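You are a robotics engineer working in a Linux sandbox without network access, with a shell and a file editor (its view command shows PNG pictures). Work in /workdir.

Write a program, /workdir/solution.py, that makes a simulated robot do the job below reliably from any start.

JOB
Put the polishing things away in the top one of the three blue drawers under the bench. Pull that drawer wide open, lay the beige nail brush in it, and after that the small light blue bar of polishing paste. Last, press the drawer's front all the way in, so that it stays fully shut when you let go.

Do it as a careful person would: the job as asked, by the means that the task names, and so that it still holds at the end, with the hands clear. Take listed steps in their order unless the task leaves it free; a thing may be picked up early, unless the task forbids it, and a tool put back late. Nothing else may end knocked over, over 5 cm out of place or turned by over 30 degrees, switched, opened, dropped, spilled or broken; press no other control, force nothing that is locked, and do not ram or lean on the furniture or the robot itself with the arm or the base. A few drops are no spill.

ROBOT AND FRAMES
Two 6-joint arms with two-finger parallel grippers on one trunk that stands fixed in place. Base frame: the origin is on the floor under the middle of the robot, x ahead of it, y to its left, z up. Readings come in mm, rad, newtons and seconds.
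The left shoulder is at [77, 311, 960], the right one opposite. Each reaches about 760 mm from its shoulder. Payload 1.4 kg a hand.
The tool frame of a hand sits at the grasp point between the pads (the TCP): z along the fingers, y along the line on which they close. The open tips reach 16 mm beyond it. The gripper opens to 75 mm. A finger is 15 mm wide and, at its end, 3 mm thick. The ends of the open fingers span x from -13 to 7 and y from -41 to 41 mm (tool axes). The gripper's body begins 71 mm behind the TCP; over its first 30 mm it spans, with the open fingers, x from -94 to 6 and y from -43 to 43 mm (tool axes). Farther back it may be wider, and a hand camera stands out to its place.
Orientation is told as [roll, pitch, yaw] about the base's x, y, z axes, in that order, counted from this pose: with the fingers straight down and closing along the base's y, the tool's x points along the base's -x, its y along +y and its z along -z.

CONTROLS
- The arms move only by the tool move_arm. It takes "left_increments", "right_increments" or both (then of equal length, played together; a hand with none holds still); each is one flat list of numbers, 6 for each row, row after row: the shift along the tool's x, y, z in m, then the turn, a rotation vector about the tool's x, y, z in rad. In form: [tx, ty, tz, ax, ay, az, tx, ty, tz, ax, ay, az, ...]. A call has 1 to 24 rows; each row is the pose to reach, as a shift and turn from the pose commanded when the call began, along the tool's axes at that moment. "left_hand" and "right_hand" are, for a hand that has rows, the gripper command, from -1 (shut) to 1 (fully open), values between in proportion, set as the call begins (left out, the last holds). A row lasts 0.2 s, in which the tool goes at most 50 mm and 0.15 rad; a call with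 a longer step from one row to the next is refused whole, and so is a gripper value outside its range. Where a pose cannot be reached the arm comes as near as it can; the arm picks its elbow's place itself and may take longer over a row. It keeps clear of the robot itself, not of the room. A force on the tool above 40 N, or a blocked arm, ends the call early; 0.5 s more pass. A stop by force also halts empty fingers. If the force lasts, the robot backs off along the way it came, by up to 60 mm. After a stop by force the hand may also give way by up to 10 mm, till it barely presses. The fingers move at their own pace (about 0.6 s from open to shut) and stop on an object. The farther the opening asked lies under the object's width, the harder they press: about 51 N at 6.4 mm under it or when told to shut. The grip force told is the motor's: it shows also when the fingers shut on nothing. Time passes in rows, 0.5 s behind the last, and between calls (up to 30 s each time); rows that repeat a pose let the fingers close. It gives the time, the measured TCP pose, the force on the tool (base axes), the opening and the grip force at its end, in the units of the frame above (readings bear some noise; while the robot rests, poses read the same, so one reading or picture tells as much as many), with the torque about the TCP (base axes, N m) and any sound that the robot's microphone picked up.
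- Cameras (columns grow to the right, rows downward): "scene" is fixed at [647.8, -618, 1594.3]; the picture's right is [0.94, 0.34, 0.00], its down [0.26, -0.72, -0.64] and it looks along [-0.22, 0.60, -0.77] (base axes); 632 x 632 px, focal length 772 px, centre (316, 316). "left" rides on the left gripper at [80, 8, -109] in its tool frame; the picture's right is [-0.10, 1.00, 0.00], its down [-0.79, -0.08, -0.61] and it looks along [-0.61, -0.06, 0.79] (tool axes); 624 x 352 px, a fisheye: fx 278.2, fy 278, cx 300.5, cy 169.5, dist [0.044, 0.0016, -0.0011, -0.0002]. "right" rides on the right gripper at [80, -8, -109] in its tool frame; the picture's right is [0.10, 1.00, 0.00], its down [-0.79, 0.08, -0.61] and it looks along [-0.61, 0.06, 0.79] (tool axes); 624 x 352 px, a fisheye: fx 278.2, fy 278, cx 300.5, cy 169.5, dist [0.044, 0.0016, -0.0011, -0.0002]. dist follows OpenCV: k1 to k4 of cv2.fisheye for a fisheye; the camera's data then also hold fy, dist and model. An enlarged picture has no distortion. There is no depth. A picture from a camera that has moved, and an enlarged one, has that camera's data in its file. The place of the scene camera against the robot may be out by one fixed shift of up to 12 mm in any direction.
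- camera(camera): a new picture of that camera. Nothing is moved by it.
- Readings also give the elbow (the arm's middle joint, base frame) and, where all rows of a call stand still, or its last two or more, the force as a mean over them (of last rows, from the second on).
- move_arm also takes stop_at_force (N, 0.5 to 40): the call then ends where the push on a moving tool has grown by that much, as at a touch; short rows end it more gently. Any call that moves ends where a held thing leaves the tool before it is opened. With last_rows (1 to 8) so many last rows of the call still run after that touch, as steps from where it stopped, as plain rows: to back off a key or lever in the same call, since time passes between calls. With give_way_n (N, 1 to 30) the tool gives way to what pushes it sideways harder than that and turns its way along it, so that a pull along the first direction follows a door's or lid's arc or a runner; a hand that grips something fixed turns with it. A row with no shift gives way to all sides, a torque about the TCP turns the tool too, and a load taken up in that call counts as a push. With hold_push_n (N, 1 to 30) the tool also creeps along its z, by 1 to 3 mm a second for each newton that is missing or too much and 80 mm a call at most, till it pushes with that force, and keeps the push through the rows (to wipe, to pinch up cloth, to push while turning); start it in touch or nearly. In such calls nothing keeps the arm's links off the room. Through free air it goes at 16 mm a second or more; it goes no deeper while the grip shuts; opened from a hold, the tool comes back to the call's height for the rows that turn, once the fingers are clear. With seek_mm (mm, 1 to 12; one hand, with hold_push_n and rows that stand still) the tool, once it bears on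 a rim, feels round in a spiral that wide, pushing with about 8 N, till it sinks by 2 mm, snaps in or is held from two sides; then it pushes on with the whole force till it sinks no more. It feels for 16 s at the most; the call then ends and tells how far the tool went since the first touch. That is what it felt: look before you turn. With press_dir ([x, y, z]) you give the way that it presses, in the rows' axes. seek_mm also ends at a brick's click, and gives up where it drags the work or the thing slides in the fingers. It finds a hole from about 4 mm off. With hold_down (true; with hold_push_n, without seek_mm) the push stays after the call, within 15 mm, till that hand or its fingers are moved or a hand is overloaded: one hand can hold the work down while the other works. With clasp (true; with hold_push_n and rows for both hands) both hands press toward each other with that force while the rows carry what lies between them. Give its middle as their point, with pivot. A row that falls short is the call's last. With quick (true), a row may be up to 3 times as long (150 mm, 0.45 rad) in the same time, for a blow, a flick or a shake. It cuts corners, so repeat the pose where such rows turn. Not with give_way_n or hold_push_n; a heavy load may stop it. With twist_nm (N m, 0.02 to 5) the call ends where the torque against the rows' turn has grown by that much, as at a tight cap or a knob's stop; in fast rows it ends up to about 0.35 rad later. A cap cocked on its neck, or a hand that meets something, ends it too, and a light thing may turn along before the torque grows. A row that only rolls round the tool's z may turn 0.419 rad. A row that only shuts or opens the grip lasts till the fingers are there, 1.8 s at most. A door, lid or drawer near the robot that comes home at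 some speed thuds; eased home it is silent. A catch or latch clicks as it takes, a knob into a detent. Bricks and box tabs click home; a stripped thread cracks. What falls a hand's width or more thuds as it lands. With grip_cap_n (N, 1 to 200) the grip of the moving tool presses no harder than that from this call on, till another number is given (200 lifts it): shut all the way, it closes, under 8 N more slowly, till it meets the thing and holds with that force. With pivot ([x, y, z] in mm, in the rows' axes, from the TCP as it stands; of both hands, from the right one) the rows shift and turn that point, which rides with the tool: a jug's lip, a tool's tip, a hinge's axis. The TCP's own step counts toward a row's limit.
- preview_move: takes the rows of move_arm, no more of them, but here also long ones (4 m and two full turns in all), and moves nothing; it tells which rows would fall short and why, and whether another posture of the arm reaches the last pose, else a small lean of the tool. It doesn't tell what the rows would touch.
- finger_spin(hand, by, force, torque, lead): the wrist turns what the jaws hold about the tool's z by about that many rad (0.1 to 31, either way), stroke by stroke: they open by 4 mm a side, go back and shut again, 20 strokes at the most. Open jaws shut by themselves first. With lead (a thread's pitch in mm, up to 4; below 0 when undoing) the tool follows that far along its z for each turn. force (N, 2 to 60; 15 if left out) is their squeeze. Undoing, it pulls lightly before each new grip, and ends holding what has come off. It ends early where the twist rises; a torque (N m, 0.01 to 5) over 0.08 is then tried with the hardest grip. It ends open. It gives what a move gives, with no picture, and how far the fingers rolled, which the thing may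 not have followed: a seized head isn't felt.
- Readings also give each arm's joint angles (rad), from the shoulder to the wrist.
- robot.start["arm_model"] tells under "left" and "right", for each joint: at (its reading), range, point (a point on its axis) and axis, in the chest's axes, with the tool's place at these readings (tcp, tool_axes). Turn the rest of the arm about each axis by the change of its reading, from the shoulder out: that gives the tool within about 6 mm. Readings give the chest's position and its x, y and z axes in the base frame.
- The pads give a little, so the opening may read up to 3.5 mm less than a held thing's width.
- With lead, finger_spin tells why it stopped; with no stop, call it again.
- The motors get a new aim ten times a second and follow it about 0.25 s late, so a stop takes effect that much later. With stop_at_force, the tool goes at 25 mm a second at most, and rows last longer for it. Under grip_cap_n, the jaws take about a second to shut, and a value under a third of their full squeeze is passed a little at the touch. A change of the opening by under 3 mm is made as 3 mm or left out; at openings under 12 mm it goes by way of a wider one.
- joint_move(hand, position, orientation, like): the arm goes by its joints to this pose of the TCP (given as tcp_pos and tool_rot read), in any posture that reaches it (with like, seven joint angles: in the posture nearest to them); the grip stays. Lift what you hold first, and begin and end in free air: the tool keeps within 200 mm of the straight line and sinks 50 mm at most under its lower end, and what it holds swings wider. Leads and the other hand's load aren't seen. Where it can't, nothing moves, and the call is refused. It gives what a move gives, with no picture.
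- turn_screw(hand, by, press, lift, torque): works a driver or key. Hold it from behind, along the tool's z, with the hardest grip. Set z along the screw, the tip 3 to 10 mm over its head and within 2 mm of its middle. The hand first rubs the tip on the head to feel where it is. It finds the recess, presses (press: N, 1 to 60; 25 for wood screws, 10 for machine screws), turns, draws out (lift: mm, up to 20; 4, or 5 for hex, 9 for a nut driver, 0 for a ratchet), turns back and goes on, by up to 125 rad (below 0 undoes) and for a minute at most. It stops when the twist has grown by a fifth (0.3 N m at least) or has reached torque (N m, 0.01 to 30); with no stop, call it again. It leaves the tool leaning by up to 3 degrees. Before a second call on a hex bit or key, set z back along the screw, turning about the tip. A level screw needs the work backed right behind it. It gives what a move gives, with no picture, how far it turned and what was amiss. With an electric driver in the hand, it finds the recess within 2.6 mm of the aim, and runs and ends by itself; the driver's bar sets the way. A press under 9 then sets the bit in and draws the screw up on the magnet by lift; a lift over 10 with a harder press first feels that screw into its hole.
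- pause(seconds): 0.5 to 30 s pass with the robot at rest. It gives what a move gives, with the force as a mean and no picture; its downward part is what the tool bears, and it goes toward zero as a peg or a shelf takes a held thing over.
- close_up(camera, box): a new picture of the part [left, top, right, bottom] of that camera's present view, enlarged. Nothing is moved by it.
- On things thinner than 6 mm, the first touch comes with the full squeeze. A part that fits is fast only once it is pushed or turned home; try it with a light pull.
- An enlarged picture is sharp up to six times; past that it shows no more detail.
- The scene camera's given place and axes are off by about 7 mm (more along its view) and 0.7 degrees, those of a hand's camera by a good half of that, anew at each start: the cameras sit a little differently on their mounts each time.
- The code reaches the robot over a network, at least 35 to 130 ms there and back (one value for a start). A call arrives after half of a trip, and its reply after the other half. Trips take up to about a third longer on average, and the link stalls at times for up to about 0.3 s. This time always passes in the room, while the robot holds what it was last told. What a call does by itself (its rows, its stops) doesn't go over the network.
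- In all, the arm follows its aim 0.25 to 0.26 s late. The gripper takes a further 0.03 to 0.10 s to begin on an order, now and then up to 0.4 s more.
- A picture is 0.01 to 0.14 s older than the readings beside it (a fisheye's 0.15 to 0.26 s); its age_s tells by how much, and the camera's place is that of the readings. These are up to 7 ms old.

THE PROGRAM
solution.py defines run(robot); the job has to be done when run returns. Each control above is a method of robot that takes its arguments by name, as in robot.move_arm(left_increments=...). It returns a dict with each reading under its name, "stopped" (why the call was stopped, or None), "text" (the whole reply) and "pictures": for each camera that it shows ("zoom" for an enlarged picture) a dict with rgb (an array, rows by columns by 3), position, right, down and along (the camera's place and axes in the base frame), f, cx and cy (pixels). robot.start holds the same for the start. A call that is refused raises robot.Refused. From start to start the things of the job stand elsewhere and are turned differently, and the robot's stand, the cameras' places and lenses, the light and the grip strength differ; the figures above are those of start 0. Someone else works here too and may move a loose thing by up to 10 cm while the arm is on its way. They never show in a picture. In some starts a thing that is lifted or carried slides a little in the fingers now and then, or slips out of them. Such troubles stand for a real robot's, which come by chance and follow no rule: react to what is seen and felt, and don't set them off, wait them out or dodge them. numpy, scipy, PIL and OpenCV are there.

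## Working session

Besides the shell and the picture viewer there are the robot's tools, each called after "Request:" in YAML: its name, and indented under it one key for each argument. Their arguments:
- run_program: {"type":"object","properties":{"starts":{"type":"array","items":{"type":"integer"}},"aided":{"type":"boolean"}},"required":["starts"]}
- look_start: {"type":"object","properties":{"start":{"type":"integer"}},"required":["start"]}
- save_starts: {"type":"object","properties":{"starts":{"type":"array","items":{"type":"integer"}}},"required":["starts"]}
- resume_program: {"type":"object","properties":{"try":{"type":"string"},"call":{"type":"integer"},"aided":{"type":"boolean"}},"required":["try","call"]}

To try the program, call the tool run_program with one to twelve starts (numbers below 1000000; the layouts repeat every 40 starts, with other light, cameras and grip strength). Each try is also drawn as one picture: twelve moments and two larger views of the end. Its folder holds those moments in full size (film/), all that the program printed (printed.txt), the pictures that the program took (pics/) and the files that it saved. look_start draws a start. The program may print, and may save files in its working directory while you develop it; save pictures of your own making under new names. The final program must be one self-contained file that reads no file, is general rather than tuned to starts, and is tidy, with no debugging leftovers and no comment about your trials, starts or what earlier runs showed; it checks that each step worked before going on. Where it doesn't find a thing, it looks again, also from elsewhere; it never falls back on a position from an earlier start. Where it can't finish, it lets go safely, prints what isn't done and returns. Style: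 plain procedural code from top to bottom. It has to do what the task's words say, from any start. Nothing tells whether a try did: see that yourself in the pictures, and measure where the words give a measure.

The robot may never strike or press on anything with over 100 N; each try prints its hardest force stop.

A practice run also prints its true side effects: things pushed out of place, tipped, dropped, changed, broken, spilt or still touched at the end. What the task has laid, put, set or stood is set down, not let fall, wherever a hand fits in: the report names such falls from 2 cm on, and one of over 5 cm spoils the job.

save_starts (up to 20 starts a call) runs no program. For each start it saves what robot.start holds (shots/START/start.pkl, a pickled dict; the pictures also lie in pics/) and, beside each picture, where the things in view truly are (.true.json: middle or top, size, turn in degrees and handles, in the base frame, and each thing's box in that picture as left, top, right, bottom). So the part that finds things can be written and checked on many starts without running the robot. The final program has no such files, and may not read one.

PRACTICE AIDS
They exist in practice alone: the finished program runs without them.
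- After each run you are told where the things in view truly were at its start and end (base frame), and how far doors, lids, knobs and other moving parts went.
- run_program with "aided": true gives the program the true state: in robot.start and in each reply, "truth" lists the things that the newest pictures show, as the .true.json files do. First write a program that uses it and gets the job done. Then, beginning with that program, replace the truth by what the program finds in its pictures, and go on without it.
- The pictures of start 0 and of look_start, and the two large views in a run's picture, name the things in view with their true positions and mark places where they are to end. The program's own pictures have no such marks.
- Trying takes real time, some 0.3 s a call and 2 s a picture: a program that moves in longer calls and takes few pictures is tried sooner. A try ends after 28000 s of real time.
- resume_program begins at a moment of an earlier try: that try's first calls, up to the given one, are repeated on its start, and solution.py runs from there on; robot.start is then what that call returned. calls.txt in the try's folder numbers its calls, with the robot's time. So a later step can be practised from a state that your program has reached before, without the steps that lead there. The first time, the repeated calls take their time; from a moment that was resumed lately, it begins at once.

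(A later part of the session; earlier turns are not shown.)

```bash
cd /workdir; cat dev/build.sh; wc -l dev/parts/*; cat dev/parts/a_head.py dev/parts/b_kin.py dev/parts/c_clear.py dev/parts/d_motion.py
```

```text
#!/bin/bash
# usage: build.sh [extra files...]
cd /workdir
cat dev/parts/*.py "$@" > solution.py
  116 dev/parts/a_head.py
   89 dev/parts/b_kin.py
   84 dev/parts/c_clear.py
  137 dev/parts/d_motion.py
  319 dev/parts/e_vision.py
  100 dev/parts/f_things.py
  186 dev/parts/g_drawer.py
  200 dev/parts/h_plan.py
  210 dev/parts/i_move.py
 1441 total
"""Put the nail brush and the bar of polishing paste away in the top drawer.

Lengths are in mm and angles in rad. A pose is a pair (position, 3 x 3 axes).
The bench frame has its origin on the floor under the shut top handle, with
x into the bench, y to the left along its edge and z up.
"""
import cv2
import numpy as np
from scipy.ndimage import distance_transform_edt, map_coordinates
from scipy.spatial.transform import Rotation

UP = np.array([0.0, 0.0, 1.0])
FINGERS_DOWN = np.diag([-1.0, 1.0, -1.0])
HANDS = ("left", "right")
SIDE = {"left": 1.0, "right": -1.0}

# The arms. Joints: swing, shoulder, elbow, wrist pitch, wrist yaw, wrist roll.
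ARM_ROOT = {"left": np.array([60.0, 300.0, 960.0]), "right": np.array([60.0, -300.0, 960.0])}
SHOULDER, UPPER_ARM, WRIST_LINK, TOOL_LENGTH, TOOL_OFFSET = 20.0, 264.0, 74.0, 166.3, 44.0
FOREARM, FOREARM_BEND = np.hypot(245.0, 60.0), np.arctan2(60.0, 245.0)
JOINT_LOW = np.array([-2.4, -1.4, 0.0, -1.5, -1.5, -2.02])
JOINT_HIGH = np.array([2.4, 2.03, 2.95, 1.5, 1.5, 2.02])
FULL_OPENING = 75.0
ABOVE = 60.0
FIRM_GRIP, LIGHT_GRIP = 20.0, 4.0

# The furniture, in the bench frame.
BENCH_TOP, BENCH_UNDERSIDE, BENCH_EDGE, BENCH_END, BENCH_CLEAR = 780.0, 749.0, -13.0, -250.0, 255.0
FRONT_FACE, FRONT_BACK, FRONT_HALF, FRONT_TOP, FRONT_SEAM, FRONT_FOOT = 33.0, 51.0, 202.0, 697.0, 570.0, 83.0
HANDLE_HEIGHTS, HANDLE_HALF, HANDLE_RADIUS = (648.0, 512.0, 306.0), 61.0, 5.0
DRAWER_FLOOR, DRAWER_RIM, DRAWER_HALF, DRAWER_BACK, DRAWER_TRAVEL = 579.0, 677.0, 177.0, 373.0, 320.0
DRAWER_SPOTS = np.moveaxis(np.mgrid[70:321:5, -160:161:5, 579:580][..., 0], 0, -1).astype(float)
CONTENTS_HEIGHT = 20.0

# The things: length, width and height.
BRUSH, PASTE = "nail brush", "bar of polishing paste"
SIZE = {BRUSH: (95.0, 36.0, 34.0), PASTE: (70.0, 25.0, 18.0)}


class Trouble(Exception):
    """A step that could not be done."""


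# ---------------------------------------------------------------- geometry

def unit(v):
    v = np.asarray(v, float)
    return v / (np.linalg.norm(v, axis=-1, keepdims=True) + 1e-12)


def turn(rotvec):
    """The matrix of a rotation vector (or of many)."""
    return Rotation.from_rotvec(np.reshape(rotvec, (-1, 3))).as_matrix().reshape(np.shape(rotvec) + (3,))


def about(axis, angle):
    """The matrix that turns by an angle (or by many) about the x, y or z axis."""
    return turn(np.multiply.outer(angle, np.eye(3)["xyz".index(axis)]))


def turn_between(a, b):
    """The rotation vector, in base axes, that takes axes a to axes b."""
    return Rotation.from_matrix(b @ np.swapaxes(a, -1, -2)).as_rotvec()


def level(yaw):
    """The horizontal direction with this yaw."""
    yaw = np.asarray(yaw, float)
    return np.stack([np.cos(yaw), np.sin(yaw), 0 * yaw], -1)


def tool_axes(yaw, lean, roll=0.0):
    """Fingers leaning from straight down toward yaw, then rolled about that horizontal direction."""
    return about("z", yaw) @ about("x", roll) @ about("y", -lean) @ FINGERS_DOWN


def grid(*ranges):
    """Every combination of the ranges, as flat arrays."""
    return [a.ravel() for a in np.meshgrid(*ranges, indexing="ij")]


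def straight(a, b, step=8.0):
    """Closely spaced poses from pose a to pose b, both included."""
    w = turn_between(a[1], b[1])
    count = int(max(np.linalg.norm(b[0] - a[0]), 300 * np.linalg.norm(w)) / step) + 2
    t = np.linspace(0, 1, count)[:, None]
    return a[0] + t * (b[0] - a[0]), turn(t * w) @ a[1]


def to_bench(job, points):
    origin, axes = job["bench"]
    return (np.asarray(points, float) - origin) @ axes


def from_bench(job, points):
    origin, axes = job["bench"]
    return origin + np.asarray(points, float) @ axes.T


def bench_yaw(job):
    return np.arctan2(job["bench"][1][1, 0], job["bench"][1][0, 0])


def solve(residuals, x, noise):
    """Fit x, whose parts are likely to lie within 1 of zero, so that the residuals vanish. Outliers count little.

    Gives x and its covariance.
    """
    steps = np.eye(len(x))
    for _ in range(8):
        r = residuals(x)
        slope = np.stack([residuals(x + 1e-4 * step) - r for step in steps], 1) / 1e-4
        weighted = slope.T / (noise ** 2 + r ** 2) / 3
        covariance = np.linalg.inv(weighted @ slope + steps)
        x = x - covariance @ (weighted @ r + x)
    return x, covariance

# -------------------------------------------------------------- kinematics

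def arm_points(hand, q):
    """The tool's pose and the arm's joints for joint angles q (or for many of them)."""
    swing, shoulder, elbow, pitch, yaw, roll = np.moveaxis(np.asarray(q), -1, 0)[..., None]
    out = level(swing[..., 0])

    def ahead(angle):
        return out * np.sin(angle) + UP * np.cos(angle)

    total = shoulder + elbow + pitch
    at_shoulder = ARM_ROOT[hand] + SHOULDER * out
    at_elbow = at_shoulder + UPPER_ARM * ahead(shoulder)
    at_pitch = at_elbow + FOREARM * ahead(shoulder + elbow - FOREARM_BEND)
    at_wrist = at_pitch + WRIST_LINK * ahead(total)
    inward = ahead(total + np.pi / 2)
    z = ahead(total) * np.cos(yaw) + np.cross(UP, out) * np.sin(yaw)
    x = inward * np.cos(roll) + np.cross(z, inward) * np.sin(roll)
    pose = at_wrist + TOOL_LENGTH * z + TOOL_OFFSET * x, np.stack([x, np.cross(z, x), z], -1)
    forearm_start = at_pitch - 245.0 * ahead(shoulder + elbow)
    return pose, (at_shoulder, at_elbow, forearm_start, at_pitch, at_wrist, at_wrist - 62.0 * inward)


def joint_angles(hand, pose, offsets=0.0):
    """Joint angles for a pose (or many), and the reach to spare, which is negative where it can't be taken."""
    x, z = pose[1][..., 0], pose[1][..., 2]
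    wrist = pose[0] - TOOL_LENGTH * z - TOOL_OFFSET * x - ARM_ROOT[hand]
    swing = np.arctan2(wrist[..., 1], wrist[..., 0])
    out = level(swing)
    total = (np.arctan2((z * out).sum(-1), z[..., 2]) + 0.5) % (2 * np.pi) - 0.5
    far = np.hypot(wrist[..., 0], wrist[..., 1]) - SHOULDER - WRIST_LINK * np.sin(total)
    high = wrist[..., 2] - WRIST_LINK * np.cos(total)
    span = np.hypot(far, high)
    bend = np.arccos(np.clip((span ** 2 - UPPER_ARM ** 2 - FOREARM ** 2) / (2 * UPPER_ARM * FOREARM), -1, 1))
    shoulder = np.arctan2(far, high) - np.arctan2(FOREARM * np.sin(bend), UPPER_ARM + FOREARM * np.cos(bend))
    elbow = bend + FOREARM_BEND
    yaw = np.arcsin(np.clip((z * np.cross(UP, out)).sum(-1), -1, 1))
    inward = out * np.cos(total)[..., None] - UP * np.sin(total)[..., None]
    roll = np.arctan2((np.cross(inward, x) * z).sum(-1), (inward * x).sum(-1))
    q = np.stack([swing, shoulder, elbow, total - shoulder - elbow, yaw, roll], -1) - offsets
    in_range = 150 * np.minimum(q - JOINT_LOW, JOINT_HIGH - q).min(-1)
    return q, np.minimum(UPPER_ARM + FOREARM - span, in_range)


# An arm's error has 15 parts: the offsets of its three wrist joints, a shift and a turn of the whole arm
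# about the cabinet, and a shift and a turn of its camera. The scene camera's error has the last six only.
ARM_ERROR = np.array([0.035, 0.025, 0.05, 16, 16, 6, 0.007, 0.007, 0.015, 1.5, 1.5, 1.5, 0.005, 0.005, 0.005])
SCENE_ERROR = np.array([10, 10, 10, 0.01, 0.01, 0.01])


def pose_at(job, hand, q, error=None):
    """Where the hand truly is when its motors read these joint angles."""
    error = job["error"][hand] if error is None else error
    place, axes = arm_points(hand, q + np.r_[0, 0, 0, error[:3]])[0]
    cabinet, tilt = from_bench(job, FRONT_TOP * UP), turn(error[6:9])
    return cabinet + (place - cabinet) @ tilt.T + error[3:6], tilt @ axes


def as_true(job, hand, pose, error=None):
    """Where the hand truly is when its motors read this pose."""
    return pose_at(job, hand, joint_angles(hand, pose)[0], error)


def motor_angles(job, hand, pose):
    """The joint angles that the motors read at a true pose (or many), and the reach to spare."""
    error = job["error"][hand]
    cabinet, tilt = from_bench(job, FRONT_TOP * UP), turn(error[6:9])
    return joint_angles(hand, (cabinet + (pose[0] - error[3:6] - cabinet) @ tilt, tilt.T @ pose[1]),
                        np.r_[0, 0, 0, error[:3]])


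def as_read(job, hand, pose):
    """The pose that the motors read at a true pose (or many)."""
    return arm_points(hand, motor_angles(job, hand, pose)[0])[0]


def read_pose(job, hand):
    reading = job["reading"]
    return (np.array(reading[hand + "_tcp_pos"], float),
            Rotation.from_euler("xyz", reading[hand + "_tool_rot"]).as_matrix() @ FINGERS_DOWN)


def true_pose(job, hand):
    return as_true(job, hand, read_pose(job, hand))


def opening_of(job, hand):
    return job["reading"][hand + "_gripper_width"]

# --------------------------------------------------------------- clearance

def robot_balls(hand, pose, q, opening):
    """Balls that cover the hand and the arm: centres and radii. The first four are the fingertips."""
    w = opening / 2
    fingers = [(-3, w + 2, 10, 6), (-6, w + 3, -4, 9), (-9, w + 7, -22, 12), (-28, w + 3, -14, 8),
               (-7, w + 11, -46, 14), (-48, w + 6, -38, 13), (-85, w + 4, -50, 11)]
    balls = [(x, s * y, z, r) for x, y, z, r in fingers for s in (-1, 1)]
    balls += [(x, y, -82, 16) for x in (-9, -44, -79) for y in (-29, 29)]
    balls += [(-44, 0, -120, 32), (-44, 0, -160, 33), (87, 8 * SIDE[hand], -118, 18)]
    balls += [(x, 5 * SIDE[hand], -118, 9) for x in (10, 35, 60)]
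    balls = np.array(balls, float)
    centres = pose[0][..., None, :] + balls[:, :3] @ np.swapaxes(pose[1], -1, -2)
    shoulder, elbow, forearm, pitch, wrist, motor = arm_points(hand, q)[1]
    links = [motor, pitch, (pitch + wrist) / 2, elbow, (shoulder + elbow) / 2]
    links += [forearm + t * (pitch - forearm) for t in (0.1, 0.4, 0.7)]
    return (np.concatenate([centres, np.stack(links, -2)], -2),
            np.r_[balls[:, 3], 40, 42, 40, 45, 34, 36, 36, 36])


def furniture_boxes(out):
    """The furniture as boxes in the bench frame, with the top drawer so far out."""
    boxes = [((BENCH_EDGE, BENCH_END, BENCH_UNDERSIDE), (700, 1200, BENCH_TOP)),
             ((FRONT_FACE, BENCH_END, 0), (700, 1200, FRONT_SEAM)),
             ((FRONT_FACE, BENCH_END, FRONT_TOP), (700, 1200, BENCH_UNDERSIDE)),
             ((FRONT_FACE - out, -FRONT_HALF, FRONT_SEAM), (FRONT_BACK - out, FRONT_HALF, FRONT_TOP)),
             ((-HANDLE_RADIUS, -66, 0), (FRONT_FACE, 66, HANDLE_HEIGHTS[1] + HANDLE_RADIUS)),
             ((BENCH_CLEAR, BENCH_END, BENCH_TOP), (700, 1200, BENCH_TOP + 35)),
             ((320, BENCH_END, BENCH_TOP), (700, 1200, 1300))]
    if out > 20:
        front, back = FRONT_BACK - out, DRAWER_BACK - out
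        boxes += [((front, -DRAWER_HALF - 8, FRONT_SEAM), (back, DRAWER_HALF + 8, DRAWER_FLOOR)),
                  ((front, -DRAWER_HALF - 8, FRONT_SEAM), (back, -DRAWER_HALF, DRAWER_RIM)),
                  ((front, DRAWER_HALF, FRONT_SEAM), (back, DRAWER_HALF + 8, DRAWER_RIM))]
    return boxes


def gaps_to_boxes(points, radii, boxes):
    """For each ball, its gap to the nearest box; negative inside one."""
    gaps, parts = 1e4, np.ascontiguousarray(np.moveaxis(points, -1, 0))
    for corners in boxes:
        outside = np.array([np.maximum(low - part, part - high) for part, low, high in zip(parts, *corners)])
        gaps = np.minimum(gaps, np.sqrt((np.maximum(outside, 0) ** 2).sum(0)) + np.minimum(outside.max(0), 0))
    return gaps - radii


def own_boxes(hand):
    """The robot's table and column and the other arm in its resting place, in the base frame."""
    near, far = sorted(-SIDE[hand] * np.array([250.0, 650.0]))
    return [((-200, -440, 800), (165, 440, 860)), ((-80, -80, 0), (80, 80, 800)), ((-100, near, 860), (330, far, 1400))]


def gaps_to_thing(points, radii, name, place):
    """For each ball, its gap to a thing that lies at this place (x, y, z, yaw)."""
    length, width, height = SIZE[name]
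    box = (-length / 2, -width / 2, 0), (length / 2, width / 2, height)
    return gaps_to_boxes((points - place[:3]) @ about("z", place[3]), radii, [box])


def gaps_to_loose(job, points, radii, but=None):
    """For each ball, its gap to what lies on the bench and in the open drawer."""
    on_bench = to_bench(job, points)
    cells = (on_bench[..., :2] + [job["out"], 0] - DRAWER_SPOTS[0, 0, :2]) / 5
    room = 5 * distance_transform_edt(~job["taken"]) if job["taken"].any() else np.full(job["taken"].shape, 200.0)
    aside = map_coordinates(room, np.moveaxis(cells, -1, 0), order=1, mode="nearest")
    gaps = np.hypot(aside, np.maximum(on_bench[..., 2] - DRAWER_FLOOR - CONTENTS_HEIGHT, 0)) - radii
    for name, place in job["things"].items():
        if name != but:
            gaps = np.minimum(gaps, gaps_to_thing(points, radii, name, place))
    return gaps


def clearance(job, hand, pose, opening, out=None, skip=0, but=None):
    """The least gap that the arm would leave at a pose (or many); far below zero where it can't be taken.

    The first skip balls are meant to touch the furniture, and the thing named by but is meant to be touched.
    """
    q, spare = motor_angles(job, hand, pose)
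    centres, radii = robot_balls(hand, pose, q, opening)
    gaps = np.minimum(gaps_to_boxes(centres, radii, own_boxes(hand)), gaps_to_loose(job, centres, radii, but))
    furniture = furniture_boxes(job["out"] if out is None else out)
    gaps = np.minimum(gaps.min(-1), gaps_to_boxes(to_bench(job, centres[..., skip:, :]), radii[skip:], furniture).min(-1))
    return np.where(spare > 0, gaps, spare - 100)

# ------------------------------------------------------------------ motion

def play(job, hand, path, step=36.0, opening=None, **options):
    """Command the hand along closely spaced poses, as its motors read them. Tells why it stopped early, if it did."""
    places, axes = path
    lengths = np.maximum(np.linalg.norm(np.diff(places, axis=0), axis=1),
                         300 * np.linalg.norm(turn_between(axes[:-1], axes[1:]), axis=1))
    travelled = np.r_[0, np.cumsum(lengths + 1e-6)]
    marks = np.linspace(0, travelled[-1], int(travelled[-1] / step) + 2)[1:]
    i = np.clip(np.searchsorted(travelled, marks) - 1, 0, len(lengths) - 1)
    t = ((marks - travelled[i]) / (travelled[i + 1] - travelled[i]))[:, None]
    places = places[i] + t * (places[i + 1] - places[i])
    axes = turn(t * turn_between(axes[i], axes[i + 1])) @ axes[i]
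    if opening is not None:
        options[hand + "_hand"] = float(np.clip(2 * opening / FULL_OPENING - 1, -1, 1))
    for rows in np.array_split(np.arange(len(marks)), (len(marks) + 23) // 24):
        origin, frame = job["command"][hand]
        increments = np.hstack([(places[rows] - origin) @ frame / 1000, turn_between(frame, axes[rows]) @ frame])
        job["reading"] = job["robot"].move_arm(**{hand + "_increments": increments.ravel().tolist()}, **options)
        if job["reading"]["stopped"]:
            job["command"][hand] = read_pose(job, hand)
            return job["reading"]["stopped"]
        job["command"][hand] = places[rows[-1]], axes[rows[-1]]
    return None


def command(job, hand, pose, **options):
    """Move the hand's command straight to a pose."""
    return play(job, hand, straight(job["command"][hand], pose), **options)


def nudge(job, hand, shift=np.zeros(3), **options):
    """Shift the hand's command; with no shift, only the fingers move."""
    place, axes = job["command"][hand]
    return command(job, hand, (place + shift, axes), **options)


def follow(job, hand, path, **options):
    """Take the hand through free air along true poses that begin where it is."""
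    places, axes = as_read(job, hand, path)
    start, frame = job["command"][hand]
    fading = np.linspace(1, 0, len(places))[:, None]
    return play(job, hand, (places + fading * (start - places[0]), turn(fading * turn_between(axes[0], frame)) @ axes),
                **options)


def settle(job, hand, pose, tolerance=3.0):
    """Make up for the joints' friction, until the hand rests close to a true pose."""
    target = as_read(job, hand, pose)
    for _ in range(4):
        place, axes = read_pose(job, hand)
        if np.linalg.norm(target[0] - place) < tolerance:
            break
        shift = np.clip(0.8 * (target[0] - place), -12, 12)
        spin = np.clip(0.5 * turn_between(axes, target[1]), -0.03, 0.03)
        command(job, hand, (job["command"][hand][0] + shift, turn(spin) @ job["command"][hand][1]))


def fall_height(job, points):
    """How far a thing would fall from these points; toward the edges of what would catch it, that counts as more."""
    points = to_bench(job, points)
    flat = points * [1, 1, 0]
    bench = ((BENCH_EDGE + 25, BENCH_END, -1), (700, 1200, 1))
    drawer = ((FRONT_BACK - job["out"] + 60, 55 - DRAWER_HALF, -1), (700, DRAWER_HALF - 55, 1))
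    under = np.where(points[..., 0] > BENCH_EDGE, BENCH_TOP, DRAWER_FLOOR)
    return points[..., 2] - under + 20 * np.maximum(gaps_to_boxes(flat, 0, [bench, drawer]), 0)


def find_way(job, hand, goal, opening, load=None):
    """Poses from where the hand is to a goal that keep clear of everything, or None.

    A load is balls in the tool frame, as centres and a radius. It is carried low, over the bench or the drawer.
    """
    first, last = (motor_angles(job, hand, pose)[0] for pose in (true_pose(job, hand), goal))
    t = np.linspace(0, 1, 50)[:, None]
    waves = np.sin(np.pi * t * np.arange(1, 5)) / np.arange(1, 5)

    def judge(bends):
        q = first + t * (last - first) + waves @ bends
        q[..., 2] = np.maximum(q[..., 2], min(first[2], last[2], 0.6))
        path = pose_at(job, hand, q)
        gaps = clearance(job, hand, path, opening)
        steps = np.linalg.norm(np.diff(path[0], axis=1, prepend=path[0][:, :1]), axis=-1)
        cost = steps.sum(1) + 150 * np.linalg.norm(np.diff(q, axis=1), axis=-1).sum(1)
        if load is not None:
            centres = path[0][..., None, :] + load[0] @ np.swapaxes(path[1], -1, -2)
            to_furniture = gaps_to_boxes(to_bench(job, centres), load[1], furniture_boxes(job["out"]))
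            gaps = np.minimum(gaps, np.minimum(to_furniture, gaps_to_loose(job, centres, load[1])).min(-1))
            cost += (steps * fall_height(job, centres.mean(-2))).sum(1) / 150
        gone = np.cumsum(steps, 1)
        needed = np.minimum(np.minimum(gaps[:, :1] + 0.15 * gone, gaps[:, -1:] + 0.15 * (gone[:, -1:] - gone)), 30)
        lack = np.maximum(needed - gaps, 0)
        return cost + 40 * lack.max(1) + 60 * lack.mean(1), lack.max(1), path

    chance = np.random.default_rng(0)
    for boldness in (0.2, 0.5, 0.9):
        best, spread = np.zeros((1, 4, 6)), boldness
        for _ in range(14):
            cost, lack, path = judge(best[:1])
            if lack[0] < 1 and load is None:
                break
            bends = np.vstack([best, best.mean(0) + spread * chance.normal(size=(50, 4, 6))])
            best = bends[np.argsort(judge(bends)[0])[:8]]
            spread = 0.4 * spread + 0.6 * best.std(0)
        if lack[0] < 10:
            return path[0][0], path[1][0]
    return None


def travel(job, hand, goal, opening=None):
    """Bring the empty hand to a true pose. Tells whether it got there."""
    for _ in range(2):
        path = find_way(job, hand, goal, max(opening_of(job, hand), opening or 0))
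        if path is None:
            DEBUG("NO WAY", hand, to_bench(job, true_pose(job, hand)[0]), to_bench(job, goal[0]))
            return False
        if not follow(job, hand, path, opening=opening):
            return True
    return False


def relax(job, hand):
    """Command the pose that the hand has, so that it presses on nothing."""
    command(job, hand, read_pose(job, hand))


def backed_off(pose, distance):
    """The pose so far back along the fingers."""
    return pose[0] - distance * pose[1][..., 2], pose[1]


def rest(job, hand):
    """Put the hand out of the way, on its own side."""
    goal = ARM_ROOT[hand] + [140, 170 * SIDE[hand], 50], tool_axes(0.9 * SIDE[hand], 0.0)
    if np.linalg.norm(true_pose(job, hand)[0] - goal[0]) > 30 and not travel(job, hand, goal):
        raise Trouble("the %s hand has no clear way back" % hand)
```

```bash
cd /workdir; cat dev/parts/e_vision.py dev/parts/f_things.py
```

```text
# ---------------------------------------------------------------- pictures

def given_camera(picture):
    """The camera's place and axes (right, down, along) as the picture gives them."""
    u, _, v = np.linalg.svd(np.stack([picture["right"], picture["down"], picture["along"]], 1))
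    return np.asarray(picture["position"], float), u @ v


def shifted(camera, shift):
    return camera[0] + shift[:3], turn(shift[3:6]) @ camera[1]


def true_camera(job, view, error):
    """Where the camera truly was for a view, if this is its error."""
    if view["eye"] == "scene":
        return shifted(given_camera(view), error)
    place, axes = as_true(job, view["eye"], view["tool"], error)
    mount = shifted(job["mount"][view["eye"]], error[9:] + np.r_[job["mount shift"][view["eye"]], 0, 0, 0])
    return place + axes @ mount[0], axes @ mount[1]


def project(view, camera, points):
    """The pixels that show these points."""
    c = (np.asarray(points, float) - camera[0]) @ camera[1]
    if view.get("model") == "fisheye":
        off_axis = np.hypot(c[..., 0], c[..., 1]) + 1e-9
        angle = np.arctan2(off_axis, c[..., 2])
        scale = angle * np.polyval([*view["dist"][::-1], 1.0], angle ** 2) / off_axis
    else:
        scale = 1 / np.maximum(c[..., 2], 1.0)
    return [view["cx"], view["cy"]] + np.array([view["f"], view.get("fy", view["f"])]) * scale[..., None] * c[..., :2]


def cast(view, camera, pixels, height):
    """Where the rays of these pixels meet a level plane; rays that miss it end far away."""
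    flat = (np.asarray(pixels, float) - [view["cx"], view["cy"]]) / [view["f"], view.get("fy", view["f"])]
    depth = np.ones_like(flat[..., :1])
    if view.get("model") == "fisheye":
        angle = bent = np.linalg.norm(flat, axis=-1, keepdims=True)
        for _ in range(6):
            angle = bent / np.polyval([*view["dist"][::-1], 1.0], angle ** 2)
        flat, depth = unit(flat) * np.sin(angle), np.cos(angle)
    rays = np.concatenate([flat, depth], -1) @ camera[1].T
    return camera[0] + rays * abs(height - camera[0][2]) / np.maximum(-rays[..., 2:], 1e-3)


def sample(image, pixels, outside=np.nan):
    return map_coordinates(image, [pixels[..., 1] - 0.5, pixels[..., 0] - 0.5], order=1, cval=outside)


def colour_cast(colours, grey_pixels):
    """The camera's tint, read off pixels that are known to be grey."""
    seen = np.stack([sample(colours[..., k], grey_pixels) for k in range(3)], -1)
    seen = seen[np.isfinite(seen).all(1)]
    seen = seen - seen.mean(1, keepdims=True)
    seen = seen[np.abs(seen).max(1) < 0.25]
    return np.median(seen, 0) if len(seen) else np.zeros(3, np.float32)


def finger_points(points, opening):
    """Points given for a shut finger, on both fingers at this opening, in the tool frame."""
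    points = np.asarray(points, float) + [0, opening / 2, 0]
    return np.stack([points, points * [1, -1, 1]])


def learn_mount(job, view, opening):
    """Find how a hand's camera sits on its mount, from the fingers' outlines in all its pictures so far."""
    hand = view["eye"]
    place, axes = job["mount"][hand]
    starts = np.array([(7, 1.5, 12), (7, 5.5, -15), (-9, 0, 16), (-32, 0, -14)])
    ends = np.array([(7, 5.5, -15), (7, 22, -53), (-32, 0, -14), (-51, 0, -42)])
    outline = finger_points(starts + np.linspace(0.1, 0.9, 5)[:, None, None] * (ends - starts), opening)
    ahead = finger_points(starts + np.linspace(0.11, 0.91, 5)[:, None, None] * (ends - starts), opening)
    along = unit(project(view, (place, axes), ahead) - project(view, (place, axes), outline)).reshape(-1, 2)
    shifts = np.stack(grid(np.arange(-8, 8.1, 0.5), np.arange(-8, 8.1, 0.8), np.arange(-14, 14.1, 1.4)), 1) @ axes.T
    pixels = project(view, (place + shifts[:, None], axes), outline.reshape(-1, 3))
    across = 1.2 * along[:, ::-1] * [1, -1]
    edges = sum(np.abs(sample(view[kind], pixels + across, 0) - sample(view[kind], pixels - across, 0))
                for kind in ("light", "blue"))
    job["mount votes"][hand] += np.tanh(edges / 0.3).sum(1)
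    job["mount shift"][hand] = shifts[np.argmax(job["mount votes"][hand] - 0.03 * (shifts ** 2).sum(1))]


def hidden_by_gripper(job, view, opening):
    """The pixels of a hand's camera that show its own gripper or lie outside its lens."""
    place, axes = job["mount"][view["eye"]]
    hidden = np.zeros(view["light"].shape, np.uint8)
    tips = finger_points([(7, 0, 14), (-9, 0, 16), (7, 2, 14), (7, 6, -15), (-32, 0, -14)], opening)
    roots = finger_points([(7, 6, -15), (-32, 0, -14), (7, 23, -53), (7, 23, -65), (-62, 0, -60), (7, 0, -65)], opening)
    body = np.stack(grid([7, -94], [-58, 0, 58], [-63, -100]), 1)
    for part in (*tips, *roots, body):
        outline = project(view, (place + job["mount shift"][view["eye"]], axes), part)
        cv2.fillConvexPoly(hidden, cv2.convexHull(outline.astype(np.int32)), 1)
    hidden = cv2.dilate(hidden, np.ones((9, 9), np.uint8))
    row, column = np.indices(hidden.shape)
    hidden[np.hypot(column - view["cx"], row - view["cy"]) > 1.11 * view["f"]] = 1
    return hidden


def make_view(job, eye, picture):
    """A picture with its log brightness ("light"), its blueness ("blue") and the pixels that are of no use.

    Blueness is about 0.3 on the drawer fronts, 0 on grey things and -1 on the bench's orange edge.
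    """
    view = dict(picture, eye=eye)
    camera = given_camera(view)
    colours = np.log(cv2.GaussianBlur(view["rgb"].astype(np.float32), (0, 0), 0.7) + 4)
    if eye == "scene" and job["bench"] is not None:
        top = np.stack(grid(np.arange(20, 240, 10), np.arange(-200, 400, 10), [BENCH_TOP]), 1)
        grey = project(view, camera, from_bench(job, top))
    elif eye == "scene":
        body = np.stack(grid(np.linspace(-60, -28, 5), np.linspace(-15, 15, 5), np.linspace(-170, -80, 10)), 1)
        grey = project(view, camera, np.vstack([p + body @ a.T for p, a in (read_pose(job, h) for h in HANDS)]))
    else:
        axes = camera[1] @ job["mount"][eye][1].T
        view["tool"] = camera[0] - axes @ job["mount"][eye][0], axes
        fingers = finger_points(np.stack(grid([7], [3, 6, 9], np.linspace(-55, -35, 8)), 1), opening_of(job, eye))
        grey = project(view, job["mount"][eye], fingers.reshape(-1, 3))
    red, green, blue = np.moveaxis(colours - colour_cast(colours, grey), -1, 0)
    view.update(light=(red + green + blue) / 3, blue=(green + blue) / 2 - red, green=green - (red + blue) / 2,
                hidden=np.zeros(red.shape, np.uint8))
    if eye != "scene":
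        if opening_of(job, eye) > 60 or eye not in job["mount shift"]:
            learn_mount(job, view, opening_of(job, eye))
        view["hidden"] = hidden_by_gripper(job, view, opening_of(job, eye))
    return view


def behind_boxes(eye, points, boxes, share=0.97):
    """Which points are hidden from the eye by one of the boxes (low corner, high corner)."""
    crossings = (np.asarray(boxes, float) - eye) / (points - eye + 1e-9)[..., None, None, :]
    enters, leaves = crossings.min(-2).max(-1), crossings.max(-2).min(-1)
    return ((enters < leaves) & (enters > 0) & (enters < share)).any(-1)


# ---------------------------------------------------- seeing the furniture

STRIP, FRONT_LEVEL, FRONT_SIDE, BAR, BAR_END = range(5)


def box_outline(eye, low, high, spacing):
    """Points on a box's outline as seen from the eye: place, direction of the edge and a way into the box."""
    corners, marks = np.array([low, high], float), []
    for along, a, b in ((1, 0, 2), (2, 0, 1)):
        for i, j in ((0, 0), (0, 1), (1, 0), (1, 1)):
            if ((eye[a] > corners[i, a]) == i) != ((eye[b] > corners[j, b]) == j):
                inward = np.eye(3)[a] * (1 - 2 * i) + np.eye(3)[b] * (1 - 2 * j)
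                for t in np.arange(low[along] + spacing / 2, high[along], spacing):
                    place = np.zeros(3)
                    place[[along, a, b]] = t, corners[i, a], corners[j, b]
                    marks.append((place, np.eye(3)[along], inward))
    return marks


def furniture_marks(eye, out):
    """The furniture's edges that can be seen from the eye when the top drawer is so far out.

    Gives, for each mark, its place, its edge's direction, a way to the coloured side, its kind
    and whether it moves with the top drawer.
    """
    x, y, z = np.eye(3)
    strip = (BENCH_EDGE, BENCH_END, BENCH_UNDERSIDE), (BENCH_EDGE + 2, 750, BENCH_TOP - 1)
    marks = [(*m, STRIP, False) for m in box_outline(eye, *strip, 18) if m[1][1]]
    for top in (True, False):
        low = (FRONT_FACE - out * top, -FRONT_HALF, FRONT_SEAM if top else FRONT_FOOT)
        high = (FRONT_BACK - out if top and out > 20 else low[0] + 6, FRONT_HALF, FRONT_TOP if top else FRONT_SEAM)
        marks += [(*m, FRONT_LEVEL if m[1][1] else FRONT_SIDE, top) for m in box_outline(eye, low, high, 14)
                  if m[0][2] != FRONT_SEAM or (top and out > 150)]
    for height in HANDLE_HEIGHTS:
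        top = height == HANDLE_HEIGHTS[0]
        middle = height * z - out * top * x
        marks += [(middle + t * y, y, z, BAR, top) for t in np.linspace(-48, 48, 14)]
        marks += [(middle + s * HANDLE_HALF * y + t * z, z, s * y, BAR_END, top) for s in (-1, 1) for t in (-1, 0, 1)]
    marks = [np.array(column) for column in zip(*marks)]
    solids = [((BENCH_EDGE + 4, BENCH_END, BENCH_UNDERSIDE + 3), (700, 1000, BENCH_TOP - 3)),
              ((FRONT_FACE - out + 4, -DRAWER_HALF, FRONT_SEAM + 3), (400, DRAWER_HALF, DRAWER_RIM))]
    seen = ~behind_boxes(eye, marks[0], solids)
    return [column[seen] for column in marks]


def find_marks(job, view, camera, marks, reach):
    """Search across each mark for its edge.

    Gives which were found, where, the directions of the searches, and which marks were in view.
    """
    place, along, inward, kind = marks[:4]
    pixel = project(view, camera, from_bench(job, place))
    tangent = unit(project(view, camera, from_bench(job, place + along)) - pixel)
    inside = unit(project(view, camera, from_bench(job, place + inward)) - pixel)
    across = tangent[:, ::-1] * [1, -1]
    across *= np.sign((across * inside).sum(1, keepdims=True))
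    across[kind == BAR_END] = inside[kind == BAR_END]
    steps = np.arange(-reach, reach + 0.1, 0.5)

    def profile(offset, image=view["blue"], outside=np.nan):
        return sample(image, pixel[:, None] + across[:, None] * (steps + offset)[..., None], outside)

    within, beyond = (profile(0.5) + profile(1.5)) / 2, (profile(-0.5) + profile(-1.5)) / 2
    radius = HANDLE_RADIUS * view["f"] / np.linalg.norm(from_bench(job, place) - camera[0], axis=1, keepdims=True)
    core = np.maximum(radius - 1, 0)
    grey_bar = np.minimum(profile(radius + 1) - profile(core), profile(-radius - 1) - profile(-core)) / 0.16
    score = np.select([kind[:, None] == STRIP, kind[:, None] == BAR],
                      [(beyond - within) / 0.7 * (within < -0.4), grey_bar * (profile(0) > -0.25)],
                      (within - beyond) / 0.22 * (within > 0.12) * (beyond > -0.4))
    free = profile(0, view["hidden"], 1) == 0
    score = np.nan_to_num(score) * free
    best = np.argmax(np.minimum(score, 1.0) * (1 - 0.3 * np.abs(steps) / reach) + 0.2 * score, 1)
    found = (score[np.arange(len(best)), best] > 0.4) & (np.abs(steps[best]) < reach)
    return found, pixel + across * steps[best][:, None], across, free[:, len(steps) // 2]


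def line_up(job, view, camera, spread, out, out_spread):
    """Fit the camera and the top drawer's travel so that the furniture's edges lie on those of the view.

    The fit has seven parts: spread turns the first six into the camera's shift, out_spread the last into travel.
    Gives the fit, its covariance, and the marks in view: their kinds, whether they move and whether they agree.
    """
    def pixels(x, places, moving):
        places = places - np.outer(moving, [out_spread * x[6], 0, 0])
        return project(view, shifted(camera, spread @ x[:6]), from_bench(job, places))

    x = np.zeros(7)
    handle = np.array([[-out, 0, HANDLE_HEIGHTS[0]]])
    doubt = np.linalg.norm([pixels(step, handle, [1]) - pixels(x, handle, [1]) for step in np.eye(7)])
    every = (STRIP, FRONT_LEVEL, FRONT_SIDE, BAR, BAR_END)
    for share, kinds in ((1.6, every[:3]), (1.0, every[:3]), (0.6, every[:4]), (1.0, (STRIP, FRONT_LEVEL, BAR, BAR_END)),
                         (0.3, every), (0.0, every)):
        reach = round(np.clip(share * doubt, 4, 45))
        moved = shifted(camera, spread @ x[:6])
        marks = furniture_marks(to_bench(job, moved[0]), out + out_spread * x[6])
        found, pixel, across, in_view = find_marks(job, view, moved, marks, reach)
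        places, kind, moving = marks[0] + np.outer(marks[4], [out_spread * x[6], 0, 0]), marks[3], marks[4]
        used = found & np.isin(kind, kinds)
        x, covariance = solve(lambda v: ((pixels(v, places, moving) - pixel) * across).sum(1)[used], x, max(reach / 5, 0.8))
    agrees = found & (np.abs(((pixels(x, places, moving) - pixel) * across).sum(1)) < 1.5)
    return x, covariance, kind[in_view], moving[in_view], agrees[in_view]


def locate(job, view, out_spread=0.5):
    """Find the view's true camera by the furniture, and learn the errors of its arm from that.

    Notes in the view whether that worked ("located") and how far out the top drawer was seen ("out", or None).
    """
    eye = view["eye"]
    error, doubt = job["error"][eye], job["doubt"][eye]
    camera = true_camera(job, view, error)
    others = [true_camera(job, view, error + 1e-5 * step) for step in np.eye(len(error))]
    slope = np.array([np.r_[place - camera[0], turn_between(camera[1], axes)] for place, axes in others]).T / 1e-5
    spread = np.linalg.cholesky(slope @ doubt @ slope.T + np.diag([1.7, 1.7, 1.7, 0.006, 0.006, 0.006]) ** 2)
    x, covariance, kind, moving, agrees = line_up(job, view, camera, spread, job["out"], out_spread)
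    view.update(camera=camera, out=None, located=agrees.sum() >= max(30, 0.4 * len(agrees)) and x @ x < 45)
    front = moving & (kind < BAR)
    DEBUG("locate", eye, view["located"], np.array([x @ x, agrees.sum(), len(agrees), agrees[front].sum(), front.sum(), job["out"] + out_spread * x[6], out_spread * covariance[6, 6] ** .5]))
    if view["located"]:
        gain = doubt @ slope.T @ np.linalg.inv(spread).T
        job["error"][eye] = error + gain @ x[:6]
        job["doubt"][eye] = doubt - gain @ (np.eye(6) - covariance[:6, :6]) @ gain.T
        view["camera"] = shifted(camera, spread @ x[:6])
        front = moving & (kind < BAR)
        if agrees[moving].sum() >= 12 and agrees[front].sum() >= 0.4 * front.sum():
            view["out"] = job["out"] + out_spread * x[6]
    return view


def take_view(job, eye):
    return make_view(job, eye, job["robot"].camera(camera=eye)["pictures"][eye])


def look(job, eye):
    """Take a picture and locate it. Where the drawer is open, its travel is less sure."""
    return locate(job, take_view(job, eye), 0.5 + job["out"] / 100)


def guess_bench(view):
    """The bench frame, roughly: a long thin orange edge with a blue cabinet under it."""
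    camera = given_camera(view)
    orange = (view["blue"] < -0.55).astype(np.uint8)
    orange -= cv2.morphologyEx(orange, cv2.MORPH_OPEN, np.ones((31, 31), np.uint8))
    front = ((view["blue"] > 0.15) & (view["blue"] < 0.6)).astype(np.float32)
    points = cast(view, camera, np.argwhere(orange)[:, ::-1] + 0.5, (BENCH_TOP + BENCH_UNDERSIDE) / 2)
    points = points[np.hypot(points[:, 0], points[:, 1]) < 1300]
    yaws, bins = np.radians(np.arange(-100, 100, 0.5)), np.arange(200, 1000, 5.0)
    votes = np.array([np.histogram(points @ level(yaw), bins)[0] for yaw in yaws], np.float32)
    votes = cv2.GaussianBlur(votes, (0, 0), 1.5)
    side, height = grid(np.arange(-FRONT_HALF - 100, FRONT_HALF + 100, 12.0), np.arange(120.0, FRONT_TOP, 25.0))
    face = np.stack([0 * side + FRONT_FACE, side, height], 1)
    edge = np.array([(BENCH_EDGE, y, BENCH_TOP - 15) for y in np.arange(BENCH_END - 100, BENCH_END + 100, 4.0)])
    slab = [((BENCH_EDGE, BENCH_END, BENCH_UNDERSIDE), (700, 1000, BENCH_TOP))]
    near_orange = cv2.dilate(orange, np.ones((5, 5), np.uint8)).astype(np.float32)
    best, most = (0.0, None), votes.max() + 1e-9
    for _ in range(5):
        i, j = np.unravel_index(votes.argmax(), votes.shape)
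        axes = turn(yaws[i] * UP)
        for aside in np.arange(-900, 900, 8.0):
            origin = axes @ [bins[j] + 2.5 - BENCH_EDGE, aside, 0]
            seen = ~behind_boxes((camera[0] - origin) @ axes, face, slab)
            on_face = sample(front, project(view, camera, origin + face @ axes.T), 0) * seen
            on_edge = sample(near_orange, project(view, camera, origin + edge @ axes.T), 0)
            score = on_face @ np.where(np.abs(side) < FRONT_HALF, 1, -1) + 2 * on_edge @ np.sign(edge[:, 1] - BENCH_END)
            if score * votes[i, j] / most > best[0]:
                best = score * votes[i, j] / most, (origin, axes)
        votes[max(i - 12, 0):i + 13, max(j - 12, 0):j + 13] = 0
    return best[1] if best[0] > 20 else None


def new_job(robot):
    """All that the program knows and learns."""
    job = {"robot": robot, "reading": robot.start, "command": {}, "bench": None,
           "out": 0.0, "things": {}, "laid": [], "taken": np.zeros(DRAWER_SPOTS.shape[:2], bool),
           "mount": {}, "mount shift": {}, "mount votes": {hand: 0.0 for hand in HANDS},
           "error": {"scene": 0 * SCENE_ERROR}, "doubt": {"scene": np.diag(SCENE_ERROR ** 2)}}
    for hand in HANDS:
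        place, axes = job["command"][hand] = read_pose(job, hand)
        camera = given_camera(robot.start["pictures"][hand])
        job["mount"][hand] = (camera[0] - place) @ axes, axes.T @ camera[1]
        job["error"][hand], job["doubt"][hand] = 0 * ARM_ERROR, np.diag(ARM_ERROR ** 2)
        make_view(job, hand, robot.start["pictures"][hand])
    return job

# ------------------------------------------------------- seeing the things

SHAPE = {BRUSH: (10.5, 2.5, 14.0), PASTE: (2.0, 1.5, 0.0)}
BLEED = 0.7


def coloured_part(name):
    """Points that span the coloured part of a thing, about the middle of its foot: the bar, or the brush's back."""
    length, width, height = SIZE[name]
    radius, rounding, foot = SHAPE[name]
    corner = level(np.radians([0, 45, 90]))
    rings = [[length / 2 - radius, width / 2 - radius, z] + (radius - inset) * corner
             for z, inset in ((foot, rounding / 2), (height - rounding, 0.0), (height, rounding))]
    return np.vstack([np.vstack(rings) * [a, b, 1] for a in (-1, 1) for b in (-1, 1)])


def likeness(view, name, floor):
    """For each pixel, from 0 to 1, how well its colour fits the thing. On the dark bench, its top may glare."""
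    def above(image, value, softness=0.08):
        return np.clip((image - value) / softness + 0.5, 0, 1)

    tint = view["blue"] * (-1 if name == BRUSH else 1)
    brightest = view["rgb"].max(2).astype(np.float32)
    glare = above(brightest, 0.93 * np.percentile(brightest, 99.8), 12) * above(tint, -0.06) * (floor == BENCH_TOP)
    coloured = above(tint, 0.19) * above(-tint, -0.66) * above(-np.abs(view["green"] - 0.04), -0.11, 0.04)
    return np.maximum(coloured * above(view["light"], np.median(view["light"]) - 1.1, 0.3), glare), coloured


def outline_match(view, like, name, guesses, margin):
    """How well each guess (x, y, z, yaw) has the thing's colour just inside its outline and not just outside."""
    points = guesses[:, None, :3] + coloured_part(name) @ np.swapaxes(about("z", guesses[:, 3]), 1, 2)
    pixels = project(view, view["camera"], points)
    outward = level(np.linspace(0, 2 * np.pi, 20, endpoint=False))[:, :2]
    corners = np.take_along_axis(pixels, np.argmax(pixels @ outward.T, 1)[..., None], 1)
    sides = np.roll(corners, -1, 1) - corners
    edge = corners + np.array([0.17, 0.5, 0.83])[:, None, None, None] * sides
    weight = np.linalg.norm(sides, axis=-1)
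    across = unit(sides[..., ::-1] * [1, -1])
    edge = edge + BLEED * across
    across = across * (1.0 + margin * weight.sum(1) / 300)[:, None, None]
    seen = sample(view["hidden"], edge, 1) == 0
    core = (edge + corners.mean(1, keepdims=True)) / 2
    inside = 0.7 * sample(like, edge - across, 0) + 0.3 * sample(like, core, 0)
    match = (weight * seen * (inside - sample(like, edge + across, 0))).sum((0, 2))
    return match / ((weight * np.where(seen, 1, 0.4)).sum((0, 2)) + 1e-9)


def fit_thing(view, like, name, guess):
    """Refine a guess at a thing's place. Gives how well its outline then matches, and the place."""
    chance = np.random.default_rng(0)
    sight, best = unit(guess[:3] - view["camera"][0]), guess
    for size in (6.0, 4.0, 3.0, 2.0, 1.3, 0.8, 0.5):
        steps = chance.normal(0, size, (250, 5))
        tries = best + np.c_[steps[:, :3] * [0.6, 0.6, 0.3] + steps[:, 4:] * sight, 0.025 * steps[:, 3]]
        scores = outline_match(view, like, name, tries, size) - 0.0015 * (tries[:, 2] - guess[2]) ** 2
        best = tries[np.argsort(scores)[-12:]].mean(0)
    return outline_match(view, like, name, best[None], 2.0)[0], best


def find_thing(job, view, name, floor):
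    """Where the view shows a thing lying on the bench's top or the drawer's floor: (x, y, z, yaw), or None."""
    like, coloured = likeness(view, name, floor)
    solid = cv2.erode(like, np.ones((5, 5), np.uint8)) > 0.5
    near_colour = cv2.dilate(coloured, np.ones((15, 15), np.uint8)) > 0.5
    pixels = np.argwhere(solid & near_colour & (view["hidden"] == 0))[:, ::-1] + 0.5
    places = cast(view, view["camera"], pixels, floor + SIZE[name][2] - 9)
    if floor == BENCH_TOP:
        low, high = (BENCH_EDGE - 10, BENCH_END), (BENCH_CLEAR - 10, 650)
    else:
        low, high = (FRONT_BACK - job["out"], -DRAWER_HALF), (DRAWER_BACK - job["out"], DRAWER_HALF)
    flat = to_bench(job, places)[:, :2]
    places = np.unique(np.round(places[((flat > low) & (flat < high)).all(1), :2] / 7), axis=0) * 7
    if not len(places):
        return None
    which, yaws = grid(np.random.default_rng(0).permutation(len(places))[:900], np.radians(np.arange(0, 180, 20)))
    guesses = np.c_[places[which], 0 * yaws + floor, yaws]
    rough = outline_match(view, like, name, guesses, 6.0)
    found = []
    for _ in range(3):
        guess = guesses[np.argmax(rough)]
        rough[np.linalg.norm(guesses[:, :2] - guess[:2], axis=1) < 40] = -1
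        found.append(fit_thing(view, like, name, guess))
    score, best = max(found, key=lambda pair: pair[0])
    DEBUG("find", view["eye"], name[:4], floor, np.array(sorted(100 * f[0] for f in found)[::-1]), to_bench(job, best[:3]), np.degrees([best[3] - bench_yaw(job)]))
    return best if score > 0.62 else None


def see_contents(job, view):
    """Note which spots of the open drawer's floor the view shows to be taken, and which free."""
    out = job["out"]
    spots = DRAWER_SPOTS - [out, 0, 0]
    pixels = project(view, view["camera"], from_bench(job, spots))
    hidden = cv2.dilate(view["hidden"], np.ones((9, 9), np.uint8))
    walls = [(np.subtract(low, 5), np.add(high, 5)) for low, high in furniture_boxes(out) if high[2] > DRAWER_FLOOR]
    seen = (sample(hidden, pixels, 1) == 0) & ~behind_boxes(to_bench(job, view["camera"][0]), spots, walls, 1.0)
    light, disc = cv2.GaussianBlur(view["light"], (0, 0), 0.8), cv2.getStructuringElement(cv2.MORPH_ELLIPSE, (15, 15))
    detail = cv2.morphologyEx(light, cv2.MORPH_CLOSE, disc) - cv2.morphologyEx(light, cv2.MORPH_OPEN, disc)
    taken = cv2.dilate(((detail > 0.1) | (np.abs(view["blue"]) > 0.22)).astype(np.uint8), np.ones((3, 3), np.uint8))
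    job["taken"] = np.where(seen, sample(taken, pixels, 0) > 0, job["taken"])
```

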